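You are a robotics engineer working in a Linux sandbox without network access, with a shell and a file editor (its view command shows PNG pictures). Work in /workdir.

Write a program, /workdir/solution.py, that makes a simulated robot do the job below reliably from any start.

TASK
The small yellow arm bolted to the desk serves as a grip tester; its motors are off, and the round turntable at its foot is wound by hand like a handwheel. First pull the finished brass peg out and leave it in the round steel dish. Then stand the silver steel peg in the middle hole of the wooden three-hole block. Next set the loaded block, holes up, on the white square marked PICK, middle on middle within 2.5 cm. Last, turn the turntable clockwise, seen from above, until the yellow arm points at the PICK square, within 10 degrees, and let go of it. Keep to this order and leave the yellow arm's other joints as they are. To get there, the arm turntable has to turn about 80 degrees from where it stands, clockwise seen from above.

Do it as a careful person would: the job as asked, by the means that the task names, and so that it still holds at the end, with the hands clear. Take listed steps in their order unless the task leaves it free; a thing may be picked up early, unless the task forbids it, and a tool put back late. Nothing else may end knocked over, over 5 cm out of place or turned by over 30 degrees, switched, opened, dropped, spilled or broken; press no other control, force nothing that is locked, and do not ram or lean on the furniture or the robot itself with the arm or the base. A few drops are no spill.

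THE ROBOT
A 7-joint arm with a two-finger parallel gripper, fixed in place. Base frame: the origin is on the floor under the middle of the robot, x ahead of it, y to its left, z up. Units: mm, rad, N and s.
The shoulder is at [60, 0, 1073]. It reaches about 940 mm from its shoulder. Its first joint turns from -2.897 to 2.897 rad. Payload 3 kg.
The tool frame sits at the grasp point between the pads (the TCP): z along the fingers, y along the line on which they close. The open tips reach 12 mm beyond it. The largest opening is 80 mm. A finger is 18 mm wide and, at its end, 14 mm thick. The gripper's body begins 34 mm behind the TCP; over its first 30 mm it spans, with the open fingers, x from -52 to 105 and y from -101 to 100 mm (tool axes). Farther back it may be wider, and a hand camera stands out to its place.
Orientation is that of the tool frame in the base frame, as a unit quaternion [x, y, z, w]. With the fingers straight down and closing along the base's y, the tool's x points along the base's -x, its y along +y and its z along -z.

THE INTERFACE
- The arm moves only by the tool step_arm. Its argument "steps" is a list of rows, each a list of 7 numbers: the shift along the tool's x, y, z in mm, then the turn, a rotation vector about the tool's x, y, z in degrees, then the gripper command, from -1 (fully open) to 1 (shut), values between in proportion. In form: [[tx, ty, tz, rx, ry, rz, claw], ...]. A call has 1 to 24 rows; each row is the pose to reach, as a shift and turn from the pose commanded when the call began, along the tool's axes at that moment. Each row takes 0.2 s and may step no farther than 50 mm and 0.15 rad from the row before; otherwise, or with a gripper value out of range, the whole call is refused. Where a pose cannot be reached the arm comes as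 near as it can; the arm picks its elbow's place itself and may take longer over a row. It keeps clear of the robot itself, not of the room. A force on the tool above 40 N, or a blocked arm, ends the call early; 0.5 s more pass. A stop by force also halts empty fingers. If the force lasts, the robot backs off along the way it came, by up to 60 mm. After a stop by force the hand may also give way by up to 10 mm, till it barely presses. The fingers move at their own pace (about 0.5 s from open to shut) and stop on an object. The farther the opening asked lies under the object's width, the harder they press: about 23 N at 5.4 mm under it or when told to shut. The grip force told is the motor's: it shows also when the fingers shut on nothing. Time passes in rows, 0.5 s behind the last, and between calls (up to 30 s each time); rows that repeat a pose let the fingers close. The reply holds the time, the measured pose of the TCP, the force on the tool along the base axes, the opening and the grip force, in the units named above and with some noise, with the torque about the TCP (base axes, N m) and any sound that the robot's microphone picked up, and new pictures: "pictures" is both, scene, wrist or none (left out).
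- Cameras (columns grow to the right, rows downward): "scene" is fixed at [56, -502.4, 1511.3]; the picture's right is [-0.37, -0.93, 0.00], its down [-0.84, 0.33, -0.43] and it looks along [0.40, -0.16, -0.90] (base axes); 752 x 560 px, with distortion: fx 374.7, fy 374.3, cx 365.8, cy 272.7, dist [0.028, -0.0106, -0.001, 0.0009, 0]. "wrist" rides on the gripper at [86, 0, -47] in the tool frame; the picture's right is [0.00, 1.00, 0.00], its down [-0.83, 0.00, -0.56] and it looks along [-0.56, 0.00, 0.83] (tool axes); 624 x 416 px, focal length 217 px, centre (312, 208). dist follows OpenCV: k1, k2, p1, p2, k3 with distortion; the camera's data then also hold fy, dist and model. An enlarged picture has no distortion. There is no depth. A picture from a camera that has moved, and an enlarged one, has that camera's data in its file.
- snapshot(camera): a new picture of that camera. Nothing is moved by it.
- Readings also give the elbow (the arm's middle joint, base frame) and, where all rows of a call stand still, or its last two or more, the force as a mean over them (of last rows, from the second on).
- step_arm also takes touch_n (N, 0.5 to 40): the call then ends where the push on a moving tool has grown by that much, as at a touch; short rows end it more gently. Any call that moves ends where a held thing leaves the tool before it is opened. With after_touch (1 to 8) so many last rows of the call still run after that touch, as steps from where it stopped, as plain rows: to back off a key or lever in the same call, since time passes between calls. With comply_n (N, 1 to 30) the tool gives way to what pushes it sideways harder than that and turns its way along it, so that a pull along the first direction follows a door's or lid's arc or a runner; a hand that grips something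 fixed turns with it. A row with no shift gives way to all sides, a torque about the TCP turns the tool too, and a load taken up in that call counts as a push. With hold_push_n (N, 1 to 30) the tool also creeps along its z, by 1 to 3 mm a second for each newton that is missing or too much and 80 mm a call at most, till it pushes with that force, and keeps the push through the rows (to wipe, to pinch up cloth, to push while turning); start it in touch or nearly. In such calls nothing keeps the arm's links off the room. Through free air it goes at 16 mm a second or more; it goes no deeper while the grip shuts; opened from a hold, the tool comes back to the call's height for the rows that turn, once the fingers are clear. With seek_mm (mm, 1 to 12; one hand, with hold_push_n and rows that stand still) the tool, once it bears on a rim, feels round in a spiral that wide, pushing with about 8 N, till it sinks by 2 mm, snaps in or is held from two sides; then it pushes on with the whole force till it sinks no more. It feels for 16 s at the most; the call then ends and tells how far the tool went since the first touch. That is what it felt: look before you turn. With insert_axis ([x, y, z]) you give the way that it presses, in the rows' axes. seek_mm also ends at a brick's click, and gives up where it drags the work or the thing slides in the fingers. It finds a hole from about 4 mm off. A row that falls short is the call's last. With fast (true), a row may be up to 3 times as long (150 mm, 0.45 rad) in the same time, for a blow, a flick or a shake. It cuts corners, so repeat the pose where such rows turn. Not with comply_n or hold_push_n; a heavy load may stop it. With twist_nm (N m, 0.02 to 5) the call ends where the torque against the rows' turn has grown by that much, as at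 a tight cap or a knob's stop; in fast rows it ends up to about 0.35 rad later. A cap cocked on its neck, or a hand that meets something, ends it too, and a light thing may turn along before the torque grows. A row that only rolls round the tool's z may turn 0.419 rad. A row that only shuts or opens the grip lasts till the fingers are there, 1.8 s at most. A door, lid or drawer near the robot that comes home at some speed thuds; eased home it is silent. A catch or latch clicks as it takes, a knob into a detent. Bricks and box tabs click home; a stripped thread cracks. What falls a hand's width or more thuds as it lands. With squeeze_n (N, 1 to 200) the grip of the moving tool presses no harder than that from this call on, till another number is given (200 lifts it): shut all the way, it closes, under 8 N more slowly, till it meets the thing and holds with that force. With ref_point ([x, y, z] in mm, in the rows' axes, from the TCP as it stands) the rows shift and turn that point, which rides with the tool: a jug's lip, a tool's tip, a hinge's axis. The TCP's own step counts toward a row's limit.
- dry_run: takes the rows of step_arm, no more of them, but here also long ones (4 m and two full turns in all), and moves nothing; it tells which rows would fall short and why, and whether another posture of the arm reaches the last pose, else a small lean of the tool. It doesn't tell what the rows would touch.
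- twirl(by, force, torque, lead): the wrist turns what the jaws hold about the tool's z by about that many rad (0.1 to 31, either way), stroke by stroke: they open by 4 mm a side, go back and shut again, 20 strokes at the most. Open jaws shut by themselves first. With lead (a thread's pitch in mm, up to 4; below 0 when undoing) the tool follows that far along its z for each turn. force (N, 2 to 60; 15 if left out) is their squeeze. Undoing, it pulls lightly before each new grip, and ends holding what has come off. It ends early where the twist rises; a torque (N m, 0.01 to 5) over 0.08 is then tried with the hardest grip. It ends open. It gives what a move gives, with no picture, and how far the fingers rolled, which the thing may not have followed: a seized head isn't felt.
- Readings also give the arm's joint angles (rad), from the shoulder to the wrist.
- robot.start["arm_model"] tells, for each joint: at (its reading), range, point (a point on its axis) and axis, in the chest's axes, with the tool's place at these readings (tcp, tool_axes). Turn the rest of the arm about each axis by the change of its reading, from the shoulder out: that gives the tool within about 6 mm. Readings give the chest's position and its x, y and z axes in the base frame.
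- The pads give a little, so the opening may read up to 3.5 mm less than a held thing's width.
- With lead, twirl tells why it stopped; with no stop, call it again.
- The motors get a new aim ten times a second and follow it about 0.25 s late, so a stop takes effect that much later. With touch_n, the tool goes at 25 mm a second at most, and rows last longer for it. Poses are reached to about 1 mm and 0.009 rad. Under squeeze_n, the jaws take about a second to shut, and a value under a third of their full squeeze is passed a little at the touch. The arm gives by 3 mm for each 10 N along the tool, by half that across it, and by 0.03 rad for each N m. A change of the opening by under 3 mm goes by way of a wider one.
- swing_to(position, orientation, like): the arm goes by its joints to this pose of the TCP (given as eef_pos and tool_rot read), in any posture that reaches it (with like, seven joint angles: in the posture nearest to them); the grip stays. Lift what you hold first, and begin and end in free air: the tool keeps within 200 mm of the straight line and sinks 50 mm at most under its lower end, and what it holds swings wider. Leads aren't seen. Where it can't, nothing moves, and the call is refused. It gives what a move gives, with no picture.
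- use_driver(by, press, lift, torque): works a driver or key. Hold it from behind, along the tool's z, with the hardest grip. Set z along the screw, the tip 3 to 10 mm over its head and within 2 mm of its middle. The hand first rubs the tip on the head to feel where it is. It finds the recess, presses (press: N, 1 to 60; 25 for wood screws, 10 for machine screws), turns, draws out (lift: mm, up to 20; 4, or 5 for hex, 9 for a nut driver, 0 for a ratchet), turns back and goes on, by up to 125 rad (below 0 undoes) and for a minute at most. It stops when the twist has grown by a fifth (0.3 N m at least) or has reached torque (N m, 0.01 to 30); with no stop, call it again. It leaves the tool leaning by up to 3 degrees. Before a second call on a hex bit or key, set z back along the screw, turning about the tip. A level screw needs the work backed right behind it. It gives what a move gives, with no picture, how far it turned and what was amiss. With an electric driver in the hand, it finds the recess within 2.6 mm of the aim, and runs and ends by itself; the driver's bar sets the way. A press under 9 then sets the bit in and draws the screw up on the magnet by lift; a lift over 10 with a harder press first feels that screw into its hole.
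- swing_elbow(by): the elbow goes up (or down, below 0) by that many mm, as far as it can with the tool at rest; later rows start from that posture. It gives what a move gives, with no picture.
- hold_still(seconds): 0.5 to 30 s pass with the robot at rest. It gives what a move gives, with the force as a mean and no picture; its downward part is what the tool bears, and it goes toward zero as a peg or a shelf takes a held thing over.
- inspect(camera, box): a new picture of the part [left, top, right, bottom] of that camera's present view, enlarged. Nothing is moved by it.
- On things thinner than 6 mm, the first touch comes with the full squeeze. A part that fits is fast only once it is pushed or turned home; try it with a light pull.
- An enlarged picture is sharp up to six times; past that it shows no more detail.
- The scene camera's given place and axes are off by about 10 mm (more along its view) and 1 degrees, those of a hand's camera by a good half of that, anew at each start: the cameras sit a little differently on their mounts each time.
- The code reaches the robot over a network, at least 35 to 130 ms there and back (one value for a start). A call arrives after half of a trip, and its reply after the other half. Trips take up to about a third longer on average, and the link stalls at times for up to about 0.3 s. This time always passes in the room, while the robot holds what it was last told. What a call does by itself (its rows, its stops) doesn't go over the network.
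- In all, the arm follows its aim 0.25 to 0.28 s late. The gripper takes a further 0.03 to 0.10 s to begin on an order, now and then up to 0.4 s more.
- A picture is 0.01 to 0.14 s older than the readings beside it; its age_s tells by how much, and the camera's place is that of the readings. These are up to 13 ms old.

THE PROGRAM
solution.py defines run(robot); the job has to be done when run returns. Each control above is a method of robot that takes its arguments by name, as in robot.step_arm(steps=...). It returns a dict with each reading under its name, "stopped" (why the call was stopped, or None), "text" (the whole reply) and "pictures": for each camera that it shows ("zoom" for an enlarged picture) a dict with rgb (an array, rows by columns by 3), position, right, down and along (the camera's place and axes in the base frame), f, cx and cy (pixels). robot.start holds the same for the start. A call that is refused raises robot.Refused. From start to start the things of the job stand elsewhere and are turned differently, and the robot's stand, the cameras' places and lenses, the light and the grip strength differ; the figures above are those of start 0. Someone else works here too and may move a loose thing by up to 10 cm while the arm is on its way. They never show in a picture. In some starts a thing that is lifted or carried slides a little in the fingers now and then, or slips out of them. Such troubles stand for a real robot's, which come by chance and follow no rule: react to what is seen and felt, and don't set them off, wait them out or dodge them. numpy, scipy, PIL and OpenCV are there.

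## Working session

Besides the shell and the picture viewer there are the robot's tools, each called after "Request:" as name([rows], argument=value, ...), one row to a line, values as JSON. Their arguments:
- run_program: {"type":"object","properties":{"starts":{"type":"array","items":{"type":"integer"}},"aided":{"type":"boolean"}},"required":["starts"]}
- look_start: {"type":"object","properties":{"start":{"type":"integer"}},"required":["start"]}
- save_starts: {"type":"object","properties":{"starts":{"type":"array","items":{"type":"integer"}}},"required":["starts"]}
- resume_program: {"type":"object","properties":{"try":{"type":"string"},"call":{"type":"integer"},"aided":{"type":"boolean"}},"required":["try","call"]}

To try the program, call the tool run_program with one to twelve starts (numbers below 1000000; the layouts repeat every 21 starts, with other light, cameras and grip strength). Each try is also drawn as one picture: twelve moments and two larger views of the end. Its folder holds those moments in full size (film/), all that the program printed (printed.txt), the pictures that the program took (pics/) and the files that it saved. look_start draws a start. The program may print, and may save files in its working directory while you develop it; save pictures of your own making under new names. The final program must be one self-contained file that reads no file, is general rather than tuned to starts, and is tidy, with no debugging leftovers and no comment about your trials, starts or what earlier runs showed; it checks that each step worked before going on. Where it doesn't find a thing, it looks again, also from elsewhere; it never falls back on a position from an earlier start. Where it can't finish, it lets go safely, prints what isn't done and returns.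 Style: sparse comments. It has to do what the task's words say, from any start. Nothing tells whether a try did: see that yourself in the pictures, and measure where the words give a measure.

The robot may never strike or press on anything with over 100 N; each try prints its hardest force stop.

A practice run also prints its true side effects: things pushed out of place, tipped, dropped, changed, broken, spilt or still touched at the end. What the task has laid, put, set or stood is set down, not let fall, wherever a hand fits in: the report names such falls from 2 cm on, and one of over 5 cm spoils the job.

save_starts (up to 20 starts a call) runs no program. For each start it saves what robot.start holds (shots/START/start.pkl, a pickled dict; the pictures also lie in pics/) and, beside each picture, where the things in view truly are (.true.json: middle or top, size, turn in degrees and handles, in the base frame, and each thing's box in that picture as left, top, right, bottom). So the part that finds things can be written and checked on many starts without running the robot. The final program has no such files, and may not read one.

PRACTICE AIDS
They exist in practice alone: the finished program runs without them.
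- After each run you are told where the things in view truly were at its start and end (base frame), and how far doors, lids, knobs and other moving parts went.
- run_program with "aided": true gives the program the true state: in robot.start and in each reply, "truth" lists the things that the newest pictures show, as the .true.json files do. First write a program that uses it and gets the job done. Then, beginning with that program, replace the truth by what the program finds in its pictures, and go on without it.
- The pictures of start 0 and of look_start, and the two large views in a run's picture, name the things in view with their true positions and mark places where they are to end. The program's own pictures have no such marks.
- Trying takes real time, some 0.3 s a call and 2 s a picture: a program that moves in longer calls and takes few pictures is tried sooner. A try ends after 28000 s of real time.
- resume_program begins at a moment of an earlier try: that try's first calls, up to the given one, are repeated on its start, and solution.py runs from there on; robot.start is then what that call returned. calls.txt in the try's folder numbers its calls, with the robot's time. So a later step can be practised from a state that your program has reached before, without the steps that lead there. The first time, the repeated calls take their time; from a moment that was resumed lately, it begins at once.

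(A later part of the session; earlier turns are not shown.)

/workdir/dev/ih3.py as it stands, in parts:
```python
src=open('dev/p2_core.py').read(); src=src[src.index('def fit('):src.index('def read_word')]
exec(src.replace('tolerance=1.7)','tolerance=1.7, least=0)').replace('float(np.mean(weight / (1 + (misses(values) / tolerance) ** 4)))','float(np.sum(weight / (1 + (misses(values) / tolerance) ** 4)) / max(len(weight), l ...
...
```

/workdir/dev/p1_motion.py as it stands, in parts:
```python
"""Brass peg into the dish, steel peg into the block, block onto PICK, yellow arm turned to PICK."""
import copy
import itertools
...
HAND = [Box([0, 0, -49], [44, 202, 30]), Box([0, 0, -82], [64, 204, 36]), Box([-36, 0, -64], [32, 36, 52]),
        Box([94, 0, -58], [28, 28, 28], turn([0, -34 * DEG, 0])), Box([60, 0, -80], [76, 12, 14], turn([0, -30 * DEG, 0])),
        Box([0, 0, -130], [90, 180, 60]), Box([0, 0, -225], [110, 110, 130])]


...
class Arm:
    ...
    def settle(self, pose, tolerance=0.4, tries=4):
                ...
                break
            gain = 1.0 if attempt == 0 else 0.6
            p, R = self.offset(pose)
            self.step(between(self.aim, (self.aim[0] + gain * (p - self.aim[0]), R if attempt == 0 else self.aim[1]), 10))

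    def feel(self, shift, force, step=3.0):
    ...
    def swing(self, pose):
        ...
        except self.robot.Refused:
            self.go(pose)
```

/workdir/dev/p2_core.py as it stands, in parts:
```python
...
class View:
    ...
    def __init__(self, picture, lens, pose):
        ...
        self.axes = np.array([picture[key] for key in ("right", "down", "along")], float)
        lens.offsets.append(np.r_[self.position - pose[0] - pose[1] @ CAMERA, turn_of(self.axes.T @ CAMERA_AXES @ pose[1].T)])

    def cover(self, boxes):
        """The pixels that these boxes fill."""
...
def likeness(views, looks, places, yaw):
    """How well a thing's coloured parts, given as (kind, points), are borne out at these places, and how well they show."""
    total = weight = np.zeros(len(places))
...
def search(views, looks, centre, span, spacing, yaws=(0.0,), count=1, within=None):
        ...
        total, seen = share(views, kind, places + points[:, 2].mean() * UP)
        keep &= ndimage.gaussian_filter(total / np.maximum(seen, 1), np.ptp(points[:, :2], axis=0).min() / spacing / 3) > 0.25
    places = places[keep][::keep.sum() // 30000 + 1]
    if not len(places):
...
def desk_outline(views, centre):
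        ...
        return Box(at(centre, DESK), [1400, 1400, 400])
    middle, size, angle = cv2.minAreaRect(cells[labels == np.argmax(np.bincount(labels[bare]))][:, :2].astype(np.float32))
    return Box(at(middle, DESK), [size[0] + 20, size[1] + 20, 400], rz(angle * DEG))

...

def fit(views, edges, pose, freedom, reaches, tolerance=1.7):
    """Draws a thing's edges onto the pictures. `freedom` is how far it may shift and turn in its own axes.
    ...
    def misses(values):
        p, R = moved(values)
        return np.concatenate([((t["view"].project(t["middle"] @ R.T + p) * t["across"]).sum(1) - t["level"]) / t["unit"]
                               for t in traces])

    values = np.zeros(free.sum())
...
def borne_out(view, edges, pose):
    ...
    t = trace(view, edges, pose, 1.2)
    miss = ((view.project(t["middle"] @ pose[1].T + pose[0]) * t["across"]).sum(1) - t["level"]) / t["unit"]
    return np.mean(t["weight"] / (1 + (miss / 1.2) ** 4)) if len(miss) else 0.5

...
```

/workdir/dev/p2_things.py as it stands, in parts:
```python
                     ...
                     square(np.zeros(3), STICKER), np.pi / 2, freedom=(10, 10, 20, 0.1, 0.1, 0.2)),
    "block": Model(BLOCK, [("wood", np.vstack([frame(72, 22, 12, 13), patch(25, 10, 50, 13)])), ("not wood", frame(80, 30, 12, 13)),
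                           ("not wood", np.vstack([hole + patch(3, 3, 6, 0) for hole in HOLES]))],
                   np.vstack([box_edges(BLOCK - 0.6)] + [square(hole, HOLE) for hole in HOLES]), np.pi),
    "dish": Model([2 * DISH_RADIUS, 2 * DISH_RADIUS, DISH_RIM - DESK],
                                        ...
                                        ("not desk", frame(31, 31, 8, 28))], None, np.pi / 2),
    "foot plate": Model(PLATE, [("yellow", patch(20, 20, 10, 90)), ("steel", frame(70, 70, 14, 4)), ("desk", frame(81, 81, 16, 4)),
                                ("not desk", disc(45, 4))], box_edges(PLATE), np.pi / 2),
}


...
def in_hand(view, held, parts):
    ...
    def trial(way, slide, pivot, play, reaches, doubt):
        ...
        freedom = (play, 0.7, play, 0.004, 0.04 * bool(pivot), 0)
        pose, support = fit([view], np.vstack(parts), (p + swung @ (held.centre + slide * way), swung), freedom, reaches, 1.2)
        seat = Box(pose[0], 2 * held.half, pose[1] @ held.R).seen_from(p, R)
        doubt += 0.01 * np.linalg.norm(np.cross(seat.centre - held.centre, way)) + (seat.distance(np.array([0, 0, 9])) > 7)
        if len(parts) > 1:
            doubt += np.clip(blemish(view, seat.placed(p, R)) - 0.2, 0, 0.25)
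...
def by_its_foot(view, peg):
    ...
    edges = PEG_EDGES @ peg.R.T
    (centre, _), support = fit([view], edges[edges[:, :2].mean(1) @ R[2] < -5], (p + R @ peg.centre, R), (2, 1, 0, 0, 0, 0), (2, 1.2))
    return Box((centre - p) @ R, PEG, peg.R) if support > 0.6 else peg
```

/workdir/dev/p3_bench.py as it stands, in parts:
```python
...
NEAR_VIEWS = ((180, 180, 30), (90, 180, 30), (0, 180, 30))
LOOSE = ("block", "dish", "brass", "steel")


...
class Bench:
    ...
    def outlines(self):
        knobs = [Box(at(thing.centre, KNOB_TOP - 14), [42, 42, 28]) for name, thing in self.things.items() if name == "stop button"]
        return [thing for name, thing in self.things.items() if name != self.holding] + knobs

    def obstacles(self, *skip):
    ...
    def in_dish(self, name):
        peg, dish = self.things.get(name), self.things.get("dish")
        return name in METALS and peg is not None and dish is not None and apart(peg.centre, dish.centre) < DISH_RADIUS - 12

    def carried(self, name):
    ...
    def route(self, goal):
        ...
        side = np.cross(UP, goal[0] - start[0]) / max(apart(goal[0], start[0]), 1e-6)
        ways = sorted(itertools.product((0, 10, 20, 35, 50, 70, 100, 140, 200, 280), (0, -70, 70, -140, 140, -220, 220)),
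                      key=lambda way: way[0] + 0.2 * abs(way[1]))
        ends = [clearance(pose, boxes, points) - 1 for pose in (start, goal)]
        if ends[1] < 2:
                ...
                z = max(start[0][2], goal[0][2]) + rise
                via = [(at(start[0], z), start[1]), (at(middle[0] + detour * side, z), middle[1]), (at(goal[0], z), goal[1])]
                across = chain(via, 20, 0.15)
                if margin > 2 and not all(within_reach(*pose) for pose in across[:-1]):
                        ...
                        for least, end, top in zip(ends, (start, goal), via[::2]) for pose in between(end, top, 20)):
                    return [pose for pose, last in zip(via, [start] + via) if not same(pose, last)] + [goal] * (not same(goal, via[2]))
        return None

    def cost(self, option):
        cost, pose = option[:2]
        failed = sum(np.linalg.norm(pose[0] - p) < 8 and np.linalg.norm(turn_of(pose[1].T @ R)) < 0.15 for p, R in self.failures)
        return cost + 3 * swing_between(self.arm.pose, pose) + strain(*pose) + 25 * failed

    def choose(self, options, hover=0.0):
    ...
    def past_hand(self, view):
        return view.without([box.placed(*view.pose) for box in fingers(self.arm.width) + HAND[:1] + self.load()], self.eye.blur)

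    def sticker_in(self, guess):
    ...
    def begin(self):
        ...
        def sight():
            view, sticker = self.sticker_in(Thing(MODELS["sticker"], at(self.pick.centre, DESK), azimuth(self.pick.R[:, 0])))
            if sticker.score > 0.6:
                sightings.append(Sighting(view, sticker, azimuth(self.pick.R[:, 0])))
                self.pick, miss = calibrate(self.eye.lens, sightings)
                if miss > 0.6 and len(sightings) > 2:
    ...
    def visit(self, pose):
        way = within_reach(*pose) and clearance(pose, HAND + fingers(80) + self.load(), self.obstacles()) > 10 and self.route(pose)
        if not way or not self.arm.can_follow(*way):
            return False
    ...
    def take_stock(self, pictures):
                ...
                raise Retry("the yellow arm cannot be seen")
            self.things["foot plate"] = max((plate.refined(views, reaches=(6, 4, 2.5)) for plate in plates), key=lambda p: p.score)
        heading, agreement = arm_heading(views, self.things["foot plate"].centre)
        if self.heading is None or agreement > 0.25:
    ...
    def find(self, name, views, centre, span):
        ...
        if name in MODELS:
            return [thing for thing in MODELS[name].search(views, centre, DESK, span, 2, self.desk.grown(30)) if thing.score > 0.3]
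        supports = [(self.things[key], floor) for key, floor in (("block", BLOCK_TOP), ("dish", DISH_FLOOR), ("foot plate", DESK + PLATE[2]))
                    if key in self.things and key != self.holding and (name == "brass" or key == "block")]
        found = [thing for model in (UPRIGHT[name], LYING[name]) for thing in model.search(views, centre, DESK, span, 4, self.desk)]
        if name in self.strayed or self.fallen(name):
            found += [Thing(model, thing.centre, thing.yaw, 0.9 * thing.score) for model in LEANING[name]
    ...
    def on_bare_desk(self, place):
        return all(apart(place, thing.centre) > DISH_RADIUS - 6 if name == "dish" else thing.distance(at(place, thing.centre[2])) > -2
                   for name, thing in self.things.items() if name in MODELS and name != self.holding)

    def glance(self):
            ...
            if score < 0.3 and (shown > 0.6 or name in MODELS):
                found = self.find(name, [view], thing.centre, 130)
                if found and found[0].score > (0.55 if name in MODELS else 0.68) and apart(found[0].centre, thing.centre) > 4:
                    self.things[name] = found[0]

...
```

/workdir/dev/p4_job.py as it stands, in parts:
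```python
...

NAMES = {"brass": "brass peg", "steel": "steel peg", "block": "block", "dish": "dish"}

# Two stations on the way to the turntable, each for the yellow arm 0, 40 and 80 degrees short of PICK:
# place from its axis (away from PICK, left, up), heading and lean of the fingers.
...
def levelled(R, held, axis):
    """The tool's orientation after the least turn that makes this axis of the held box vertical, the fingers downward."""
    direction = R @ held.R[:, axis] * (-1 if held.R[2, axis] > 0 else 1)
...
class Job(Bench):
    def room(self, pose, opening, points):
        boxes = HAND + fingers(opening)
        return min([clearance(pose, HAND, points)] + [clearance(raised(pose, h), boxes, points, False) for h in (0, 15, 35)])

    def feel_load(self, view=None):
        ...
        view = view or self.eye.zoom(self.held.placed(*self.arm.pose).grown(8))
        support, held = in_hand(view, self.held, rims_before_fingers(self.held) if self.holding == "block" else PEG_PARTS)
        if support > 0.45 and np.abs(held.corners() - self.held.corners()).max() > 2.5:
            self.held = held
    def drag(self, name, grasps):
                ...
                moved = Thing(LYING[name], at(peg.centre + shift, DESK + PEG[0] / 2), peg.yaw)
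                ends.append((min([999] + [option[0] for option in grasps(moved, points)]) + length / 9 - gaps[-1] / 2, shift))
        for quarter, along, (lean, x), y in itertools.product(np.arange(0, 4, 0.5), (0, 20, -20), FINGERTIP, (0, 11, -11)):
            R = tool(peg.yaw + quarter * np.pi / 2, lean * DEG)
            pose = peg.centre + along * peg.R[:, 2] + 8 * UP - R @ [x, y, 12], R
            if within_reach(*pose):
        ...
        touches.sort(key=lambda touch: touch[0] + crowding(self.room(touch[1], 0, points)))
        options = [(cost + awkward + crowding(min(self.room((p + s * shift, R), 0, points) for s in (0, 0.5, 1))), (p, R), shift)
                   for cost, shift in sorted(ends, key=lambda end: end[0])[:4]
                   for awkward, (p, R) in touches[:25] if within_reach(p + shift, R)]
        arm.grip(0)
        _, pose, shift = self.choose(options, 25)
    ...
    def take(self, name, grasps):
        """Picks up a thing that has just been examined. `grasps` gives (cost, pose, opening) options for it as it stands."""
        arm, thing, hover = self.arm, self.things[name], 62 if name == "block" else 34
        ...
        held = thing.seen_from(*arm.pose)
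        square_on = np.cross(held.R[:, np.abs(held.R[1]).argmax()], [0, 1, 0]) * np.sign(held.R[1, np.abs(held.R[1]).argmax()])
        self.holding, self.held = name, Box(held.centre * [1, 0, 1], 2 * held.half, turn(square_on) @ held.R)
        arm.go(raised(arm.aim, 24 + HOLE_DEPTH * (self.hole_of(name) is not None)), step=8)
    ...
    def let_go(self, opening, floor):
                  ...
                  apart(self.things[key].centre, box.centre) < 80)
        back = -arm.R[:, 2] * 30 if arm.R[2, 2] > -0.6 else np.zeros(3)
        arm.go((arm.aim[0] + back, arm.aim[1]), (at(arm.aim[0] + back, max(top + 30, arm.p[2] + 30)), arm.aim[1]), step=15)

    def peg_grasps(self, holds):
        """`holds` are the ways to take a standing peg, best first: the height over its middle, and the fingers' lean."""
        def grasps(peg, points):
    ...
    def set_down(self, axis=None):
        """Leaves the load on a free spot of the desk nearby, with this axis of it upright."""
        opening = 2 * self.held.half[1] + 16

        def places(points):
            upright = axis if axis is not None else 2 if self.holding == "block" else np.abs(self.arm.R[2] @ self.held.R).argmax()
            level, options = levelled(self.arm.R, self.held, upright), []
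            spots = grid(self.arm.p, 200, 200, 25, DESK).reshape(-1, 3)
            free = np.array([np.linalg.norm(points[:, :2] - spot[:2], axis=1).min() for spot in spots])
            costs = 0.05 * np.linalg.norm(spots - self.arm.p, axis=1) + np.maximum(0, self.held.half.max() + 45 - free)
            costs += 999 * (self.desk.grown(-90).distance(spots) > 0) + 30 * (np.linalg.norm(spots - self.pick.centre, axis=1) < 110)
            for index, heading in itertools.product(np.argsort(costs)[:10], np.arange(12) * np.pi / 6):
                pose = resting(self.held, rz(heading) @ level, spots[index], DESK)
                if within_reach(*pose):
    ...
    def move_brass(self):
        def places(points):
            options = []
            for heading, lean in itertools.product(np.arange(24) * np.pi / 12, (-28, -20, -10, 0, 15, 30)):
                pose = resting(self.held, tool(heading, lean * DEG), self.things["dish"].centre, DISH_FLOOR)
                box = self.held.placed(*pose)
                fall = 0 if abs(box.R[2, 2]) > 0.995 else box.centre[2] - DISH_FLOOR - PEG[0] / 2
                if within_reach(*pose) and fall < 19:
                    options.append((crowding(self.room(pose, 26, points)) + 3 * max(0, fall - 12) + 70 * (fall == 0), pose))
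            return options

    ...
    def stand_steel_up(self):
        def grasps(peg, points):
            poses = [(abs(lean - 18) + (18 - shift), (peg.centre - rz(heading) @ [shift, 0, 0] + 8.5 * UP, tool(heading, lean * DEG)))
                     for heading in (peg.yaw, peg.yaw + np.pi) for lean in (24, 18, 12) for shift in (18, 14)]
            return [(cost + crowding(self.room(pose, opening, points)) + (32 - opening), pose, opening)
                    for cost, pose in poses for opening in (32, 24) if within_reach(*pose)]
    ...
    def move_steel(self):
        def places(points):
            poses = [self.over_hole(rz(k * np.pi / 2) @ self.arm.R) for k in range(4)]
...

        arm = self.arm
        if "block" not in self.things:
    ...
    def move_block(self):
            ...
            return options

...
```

```bash
cd /workdir; rm -rf /tmp/dev_bak3; mkdir /tmp/dev_bak3; cp dev/p*.py /tmp/dev_bak3/; cat > /tmp/e.py <<'EOF'
import sys
sys.path.insert(0,'dev'); from sub import sub
sub('dev/p1_motion.py',[
('''        Box([94, 0, -58], [28, 28, 28], turn([0, -34 * DEG, 0])), Box([60, 0, -80], [76, 12, 14], turn([0, -30 * DEG, 0])),
''','''        Box([94, 0, -58], [28, 28, 28], turn([0, -34 * DEG, 0])),
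        Box([60, 0, -80], [76, 12, 14], turn([0, -30 * DEG, 0])),
'''),
('''            gain = 1.0 if attempt == 0 else 0.6
            p, R = self.offset(pose)
            self.step(between(self.aim, (self.aim[0] + gain * (p - self.aim[0]), R if attempt == 0 else self.aim[1]), 10))
''','''            aim = self.offset(pose)
            if attempt > 0:
                aim = self.aim[0] + 0.6 * (aim[0] - self.aim[0]), self.aim[1]
            self.step(between(self.aim, aim, 10))
'''),
('''            self.go(pose)


''','''            self.go(pose)
''') if open('dev/p1_motion.py').read().endswith('self.go(pose)\n\n\n') else ('import copy','import copy'),
])
s=open('dev/p1_motion.py').read().rstrip('\n')+'\n'; open('dev/p1_motion.py','w').write(s)
sub('dev/p2_core.py',[
('''        lens.offsets.append(np.r_[self.position - pose[0] - pose[1] @ CAMERA, turn_of(self.axes.T @ CAMERA_AXES @ pose[1].T)])
''','''        lens.offsets.append(np.r_[self.position - pose[0] - pose[1] @ CAMERA,
                                  turn_of(self.axes.T @ CAMERA_AXES @ pose[1].T)])
'''),
('''How well a thing's coloured parts, given as (kind, points), are borne out at these places, and how well they show.''',
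 '''How well a thing's coloured parts, given as (kind, points), fit at these places, and how well they show.'''),
('''        keep &= ndimage.gaussian_filter(total / np.maximum(seen, 1), np.ptp(points[:, :2], axis=0).min() / spacing / 3) > 0.25
''','''        width = np.ptp(points[:, :2], axis=0).min()
        keep &= ndimage.gaussian_filter(total / np.maximum(seen, 1), width / spacing / 3) > 0.25
'''),
('''    middle, size, angle = cv2.minAreaRect(cells[labels == np.argmax(np.bincount(labels[bare]))][:, :2].astype(np.float32))
''','''    largest = cells[labels == np.argmax(np.bincount(labels[bare]))]
    middle, size, angle = cv2.minAreaRect(largest[:, :2].astype(np.float32))
'''),
('''        p, R = moved(values)
        return np.concatenate([((t["view"].project(t["middle"] @ R.T + p) * t["across"]).sum(1) - t["level"]) / t["unit"]
                               for t in traces])
''','''        now = moved(values)
        return np.concatenate([off_trace(t, now) for t in traces])
'''),
('''def fit(views, edges''','''def off_trace(t, pose):
    """How far the edges lie from their traces when the thing is at this pose."""
    p, R = pose
    return ((t["view"].project(t["middle"] @ R.T + p) * t["across"]).sum(1) - t["level"]) / t["unit"]


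def fit(views, edges'''),
('''    miss = ((view.project(t["middle"] @ pose[1].T + pose[0]) * t["across"]).sum(1) - t["level"]) / t["unit"]
''','''    miss = off_trace(t, pose)
'''),
])
sub('dev/p2_things.py',[
('''patch(25, 10, 50, 13)])), ("not wood", frame(80, 30, 12, 13)),
''','''patch(25, 10, 50, 13)])),
                           ("not wood", frame(80, 30, 12, 13)),
'''),
('''("steel", frame(70, 70, 14, 4)), ("desk", frame(81, 81, 16, 4)),
                                ("not desk", disc(45, 4))], box_edges(PLATE), np.pi / 2),
''','''("steel", frame(70, 70, 14, 4)),
                                ("desk", frame(81, 81, 16, 4)), ("not desk", disc(45, 4))],
                        box_edges(PLATE), np.pi / 2),
'''),
('''        pose, support = fit([view], np.vstack(parts), (p + swung @ (held.centre + slide * way), swung), freedom, reaches, 1.2)
''','''        start = p + swung @ (held.centre + slide * way), swung
        pose, support = fit([view], np.vstack(parts), start, freedom, reaches, 1.2)
'''),
('''        doubt += 0.01 * np.linalg.norm(np.cross(seat.centre - held.centre, way)) + (seat.distance(np.array([0, 0, 9])) > 7)
''','''        off_the_pads = seat.distance(np.array([0, 0, 9])) > 7
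        doubt += 0.01 * np.linalg.norm(np.cross(seat.centre - held.centre, way)) + off_the_pads
'''),
('''    (centre, _), support = fit([view], edges[edges[:, :2].mean(1) @ R[2] < -5], (p + R @ peg.centre, R), (2, 1, 0, 0, 0, 0), (2, 1.2))
''','''    lower = edges[edges[:, :2].mean(1) @ R[2] < -5]
    (centre, _), support = fit([view], lower, (p + R @ peg.centre, R), (2, 1, 0, 0, 0, 0), (2, 1.2))
'''),
])
sub('dev/p3_bench.py',[
('''        knobs = [Box(at(thing.centre, KNOB_TOP - 14), [42, 42, 28]) for name, thing in self.things.items() if name == "stop button"]
        return [thing for name, thing in self.things.items() if name != self.holding] + knobs
''','''        boxes = [thing for name, thing in self.things.items() if name != self.holding]
        if "stop button" in self.things:
            boxes.append(Box(at(self.things["stop button"].centre, KNOB_TOP - 14), [42, 42, 28]))
        return boxes
'''),
('''        return name in METALS and peg is not None and dish is not None and apart(peg.centre, dish.centre) < DISH_RADIUS - 12
''','''        if name not in METALS or peg is None or dish is None:
            return False
        return apart(peg.centre, dish.centre) < DISH_RADIUS - 12
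'''),
('''        ways = sorted(itertools.product((0, 10, 20, 35, 50, 70, 100, 140, 200, 280), (0, -70, 70, -140, 140, -220, 220)),
                      key=lambda way: way[0] + 0.2 * abs(way[1]))
''','''        ways = sorted(itertools.product(RISES, DETOURS), key=lambda way: way[0] + 0.2 * abs(way[1]))
'''),
('''LOOSE = ("block", "dish", "brass", "steel")
''','''RISES = (0, 10, 20, 35, 50, 70, 100, 140, 200, 280)
DETOURS = (0, -70, 70, -140, 140, -220, 220)
LOOSE = ("block", "dish", "brass", "steel")
NAMES = {"brass": "brass peg", "steel": "steel peg", "block": "block", "dish": "dish"}
'''),
('''                via = [(at(start[0], z), start[1]), (at(middle[0] + detour * side, z), middle[1]), (at(goal[0], z), goal[1])]
''','''                via = [(at(p, z), R) for p, R in (start, (middle[0] + detour * side, middle[1]), goal)]
'''),
('''                    return [pose for pose, last in zip(via, [start] + via) if not same(pose, last)] + [goal] * (not same(goal, via[2]))
''','''                    return [pose for pose, last in zip(via + [goal], [start] + via) if not same(pose, last)]
'''),
('''        failed = sum(np.linalg.norm(pose[0] - p) < 8 and np.linalg.norm(turn_of(pose[1].T @ R)) < 0.15 for p, R in self.failures)
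''','''        failed = sum(np.linalg.norm(pose[0] - p) < 8 and np.linalg.norm(turn_of(pose[1].T @ R)) < 0.15
                     for p, R in self.failures)
'''),
('''        return view.without([box.placed(*view.pose) for box in fingers(self.arm.width) + HAND[:1] + self.load()], self.eye.blur)
''','''        boxes = fingers(self.arm.width) + HAND[:1] + self.load()
        return view.without([box.placed(*view.pose) for box in boxes], self.eye.blur)
'''),
('''            view, sticker = self.sticker_in(Thing(MODELS["sticker"], at(self.pick.centre, DESK), azimuth(self.pick.R[:, 0])))
            if sticker.score > 0.6:
                sightings.append(Sighting(view, sticker, azimuth(self.pick.R[:, 0])))
''','''            yaw = azimuth(self.pick.R[:, 0])
            view, sticker = self.sticker_in(Thing(MODELS["sticker"], at(self.pick.centre, DESK), yaw))
            if sticker.score > 0.6:
                sightings.append(Sighting(view, sticker, yaw))
'''),
('''        way = within_reach(*pose) and clearance(pose, HAND + fingers(80) + self.load(), self.obstacles()) > 10 and self.route(pose)
''','''        if not within_reach(*pose) or clearance(pose, HAND + fingers(80) + self.load(), self.obstacles()) <= 10:
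            return False
        way = self.route(pose)
'''),
('''            self.things["foot plate"] = max((plate.refined(views, reaches=(6, 4, 2.5)) for plate in plates), key=lambda p: p.score)
''','''            plates = [plate.refined(views, reaches=(6, 4, 2.5)) for plate in plates]
            self.things["foot plate"] = max(plates, key=lambda plate: plate.score)
'''),
('''            return [thing for thing in MODELS[name].search(views, centre, DESK, span, 2, self.desk.grown(30)) if thing.score > 0.3]
        supports = [(self.things[key], floor) for key, floor in (("block", BLOCK_TOP), ("dish", DISH_FLOOR), ("foot plate", DESK + PLATE[2]))
                    if key in self.things and key != self.holding and (name == "brass" or key == "block")]
        found = [thing for model in (UPRIGHT[name], LYING[name]) for thing in model.search(views, centre, DESK, span, 4, self.desk)]
''','''            found = MODELS[name].search(views, centre, DESK, span, 2, self.desk.grown(30))
            return [thing for thing in found if thing.score > 0.3]
        floors = {"block": BLOCK_TOP, "dish": DISH_FLOOR, "foot plate": DESK + PLATE[2]}
        supports = [(self.things[key], floor) for key, floor in floors.items()
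                    if key in self.things and key != self.holding and (name == "brass" or key == "block")]
        found = [thing for model in (UPRIGHT[name], LYING[name])
                 for thing in model.search(views, centre, DESK, span, 4, self.desk)]
'''),
('''        return all(apart(place, thing.centre) > DISH_RADIUS - 6 if name == "dish" else thing.distance(at(place, thing.centre[2])) > -2
''','''        return all(apart(place, thing.centre) > DISH_RADIUS - 6 if name == "dish" else
                   thing.distance(at(place, thing.centre[2])) > -2
'''),
('''                found = self.find(name, [view], thing.centre, 130)
                if found and found[0].score > (0.55 if name in MODELS else 0.68) and apart(found[0].centre, thing.centre) > 4:
''','''                found, least = self.find(name, [view], thing.centre, 130), 0.55 if name in MODELS else 0.68
                if found and found[0].score > least and apart(found[0].centre, thing.centre) > 4:
'''),
])
sub('dev/p4_job.py',[
('''NAMES = {"brass": "brass peg", "steel": "steel peg", "block": "block", "dish": "dish"}

''',''),
('''The tool's orientation after the least turn that makes this axis of the held box vertical, the fingers downward.''','''The tool's orientation after the least turn that makes this axis of the held box vertical, fingers down.'''),
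('''        return min([clearance(pose, HAND, points)] + [clearance(raised(pose, h), boxes, points, False) for h in (0, 15, 35)])
''','''        on_the_way = min(clearance(raised(pose, height), boxes, points, False) for height in (0, 15, 35))
        return min(clearance(pose, HAND, points), on_the_way)
'''),
('''        support, held = in_hand(view, self.held, rims_before_fingers(self.held) if self.holding == "block" else PEG_PARTS)
''','''        parts = rims_before_fingers(self.held) if self.holding == "block" else PEG_PARTS
        support, held = in_hand(view, self.held, parts)
'''),
('''                ends.append((min([999] + [option[0] for option in grasps(moved, points)]) + length / 9 - gaps[-1] / 2, shift))
        for quarter, along, (lean, x), y in itertools.product(np.arange(0, 4, 0.5), (0, 20, -20), FINGERTIP, (0, 11, -11)):
            R = tool(peg.yaw + quarter * np.pi / 2, lean * DEG)
''','''                cost = min([999] + [option[0] for option in grasps(moved, points)])
                ends.append((cost + length / 9 - gaps[-1] / 2, shift))
        for eighth, along, (lean, x), y in itertools.product(range(8), (0, 20, -20), FINGERTIP, (0, 11, -11)):
            R = tool(peg.yaw + eighth * np.pi / 4, lean * DEG)
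'''),
('''        options = [(cost + awkward + crowding(min(self.room((p + s * shift, R), 0, points) for s in (0, 0.5, 1))), (p, R), shift)
                   for cost, shift in sorted(ends, key=lambda end: end[0])[:4]
                   for awkward, (p, R) in touches[:25] if within_reach(p + shift, R)]
''','''        ends.sort(key=lambda end: end[0])
        options = []
        for (cost, shift), (awkward, (p, R)) in itertools.product(ends[:4], touches[:25]):
            if within_reach(p + shift, R):
                gap = min(self.room((p + s * shift, R), 0, points) for s in (0, 0.5, 1))
                options.append((cost + awkward + crowding(gap), (p, R), shift))
'''),
('''Picks up a thing that has just been examined. `grasps` gives (cost, pose, opening) options for it as it stands.''','''Picks up a thing that has just been examined. `grasps` gives the (cost, pose, opening) options for it.'''),
('''        square_on = np.cross(held.R[:, np.abs(held.R[1]).argmax()], [0, 1, 0]) * np.sign(held.R[1, np.abs(held.R[1]).argmax()])
''','''        across = held.R[:, np.abs(held.R[1]).argmax()]
        square_on = np.cross(across, [0, 1, 0]) * np.sign(across[1])
'''),
('''        back = -arm.R[:, 2] * 30 if arm.R[2, 2] > -0.6 else np.zeros(3)
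        arm.go((arm.aim[0] + back, arm.aim[1]), (at(arm.aim[0] + back, max(top + 30, arm.p[2] + 30)), arm.aim[1]), step=15)
''','''        back = arm.aim[0] - 30 * arm.R[:, 2] * (arm.R[2, 2] > -0.6)
        arm.go((back, arm.aim[1]), (at(back, max(top, arm.p[2]) + 30), arm.aim[1]), step=15)
'''),
('''`holds` are the ways to take a standing peg, best first: the height over its middle, and the fingers' lean.''','''`holds` are the ways to take a standing peg, best first: height over its middle, lean of the fingers.'''),
('''        opening = 2 * self.held.half[1] + 16

        def places(points):
            upright = axis if axis is not None else 2 if self.holding == "block" else np.abs(self.arm.R[2] @ self.held.R).argmax()
''','''        opening = 2 * self.held.half[1] + 16
        axis = 2 if self.holding == "block" else axis

        def places(points):
            upright = np.abs(self.arm.R[2] @ self.held.R).argmax() if axis is None else axis
'''),
('''            costs += 999 * (self.desk.grown(-90).distance(spots) > 0) + 30 * (np.linalg.norm(spots - self.pick.centre, axis=1) < 110)
''','''            costs += 999 * (self.desk.grown(-90).distance(spots) > 0)
            costs += 30 * (np.linalg.norm(spots - self.pick.centre, axis=1) < 110)
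'''),
('''                fall = 0 if abs(box.R[2, 2]) > 0.995 else box.centre[2] - DISH_FLOOR - PEG[0] / 2
                if within_reach(*pose) and fall < 19:
                    options.append((crowding(self.room(pose, 26, points)) + 3 * max(0, fall - 12) + 70 * (fall == 0), pose))
''','''                stands, sinks = abs(box.R[2, 2]) > 0.995, box.centre[2] - DISH_FLOOR - PEG[0] / 2
                if within_reach(*pose) and (stands or sinks < 19):
                    cost = 70 if stands else 3 * max(0, sinks - 12)
                    options.append((cost + crowding(self.room(pose, 26, points)), pose))
'''),
('''            poses = [(abs(lean - 18) + (18 - shift), (peg.centre - rz(heading) @ [shift, 0, 0] + 8.5 * UP, tool(heading, lean * DEG)))
''','''            poses = [(abs(lean - 18) + (18 - shift),
                      (peg.centre - rz(heading) @ [shift, 0, 0] + 8.5 * UP, tool(heading, lean * DEG)))
'''),
('''            return [(crowding(self.room(raised(pose, -HOLE_DEPTH), 30, points)), pose) for pose in poses if within_reach(*pose)]
''','''            return [(crowding(self.room(raised(pose, -HOLE_DEPTH), 30, points)), pose)
                    for pose in poses if within_reach(*pose)]
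'''),
('''            options = []
            for heading, shift, opening in itertools.product((block.yaw, block.yaw + np.pi), (38, 44, 52, 62, -38), (72, 66, 60)):
''','''            headings, options = (block.yaw, block.yaw + np.pi), []
            for heading, shift, opening in itertools.product(headings, (38, 44, 52, 62, -38), (72, 66, 60)):
'''),
('''                    options.append((crowding(self.room(pose, opening, points)) + (72 - opening + abs(shift)) / 2, pose, opening))
''','''                    cost = crowding(self.room(pose, opening, points)) + (72 - opening + abs(shift)) / 2
                    options.append((cost, pose, opening))
'''),
('''                if not arm.step(between(arm.aim, arm.offset(self.stroke(angle)), 2.5, 0.05)) or np.linalg.norm(arm.force) > 30:
''','''                went = arm.step(between(arm.aim, arm.offset(self.stroke(angle)), 2.5, 0.05))
                if not went or np.linalg.norm(arm.force) > 30:
'''),
])
EOF
python3 /tmp/e.py; dev/build.sh; awk 'length>120{print FILENAME":"FNR": "$0}' solution.py; grep -n -B4 -A2 "^# -----" solution.py | head -70
```

```text
1618 /workdir/solution.py
31-class GiveUp(Exception):
32-    """The job cannot be finished."""
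33-
34-
35:# ---------------------------------------------------------------- geometry
36-
37-def turn(vector):
--
184-        gaps += [p[2] + R[2] @ box.centre - np.abs(R[2] @ box.R) @ box.half - DESK for box in boxes]
185-    return min(gaps, default=np.inf)
186-
187-
188:# ---------------------------------------------------------------- motion
189-
190-class Arm:
--
279-        except self.robot.Refused:
280-            self.go(pose)
281-
282-
283:# ---------------------------------------------------------------- pictures
284-
285-CAMERA, CAMERA_TILT = np.array([86.0, 0.0, -47.0]), 34.2 * DEG
--
597-    miss = float(np.sqrt(np.mean(misses(values)[:-7] ** 2)))
598-    return Box(at(values[6:], DESK), 2 * start.half, rz(values[8])), miss
599-
600-
601:# ---------------------------------------------------------------- things
602-
603-class Model:
--
769-    (centre, _), support = fit([view], lower, (p + R @ peg.centre, R), (2, 1, 0, 0, 0, 0), (2, 1.2))
770-    return Box((centre - p) @ R, PEG, peg.R) if support > 0.6 else peg
771-
772-
773:# ---------------------------------------------------------------- the bench
774-
775-# Views of the PICK square: heading from the robot's own, distance, slant.
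--
1184-            self.survey()
1185-        raise GiveUp(f"the {NAMES[name]} cannot be found")
1186-
1187-
1188:# ---------------------------------------------------------------- the job
1189-
1190-# Two stations on the way to the turntable, each for the yellow arm 0, 40 and 80 degrees short of PICK:
```

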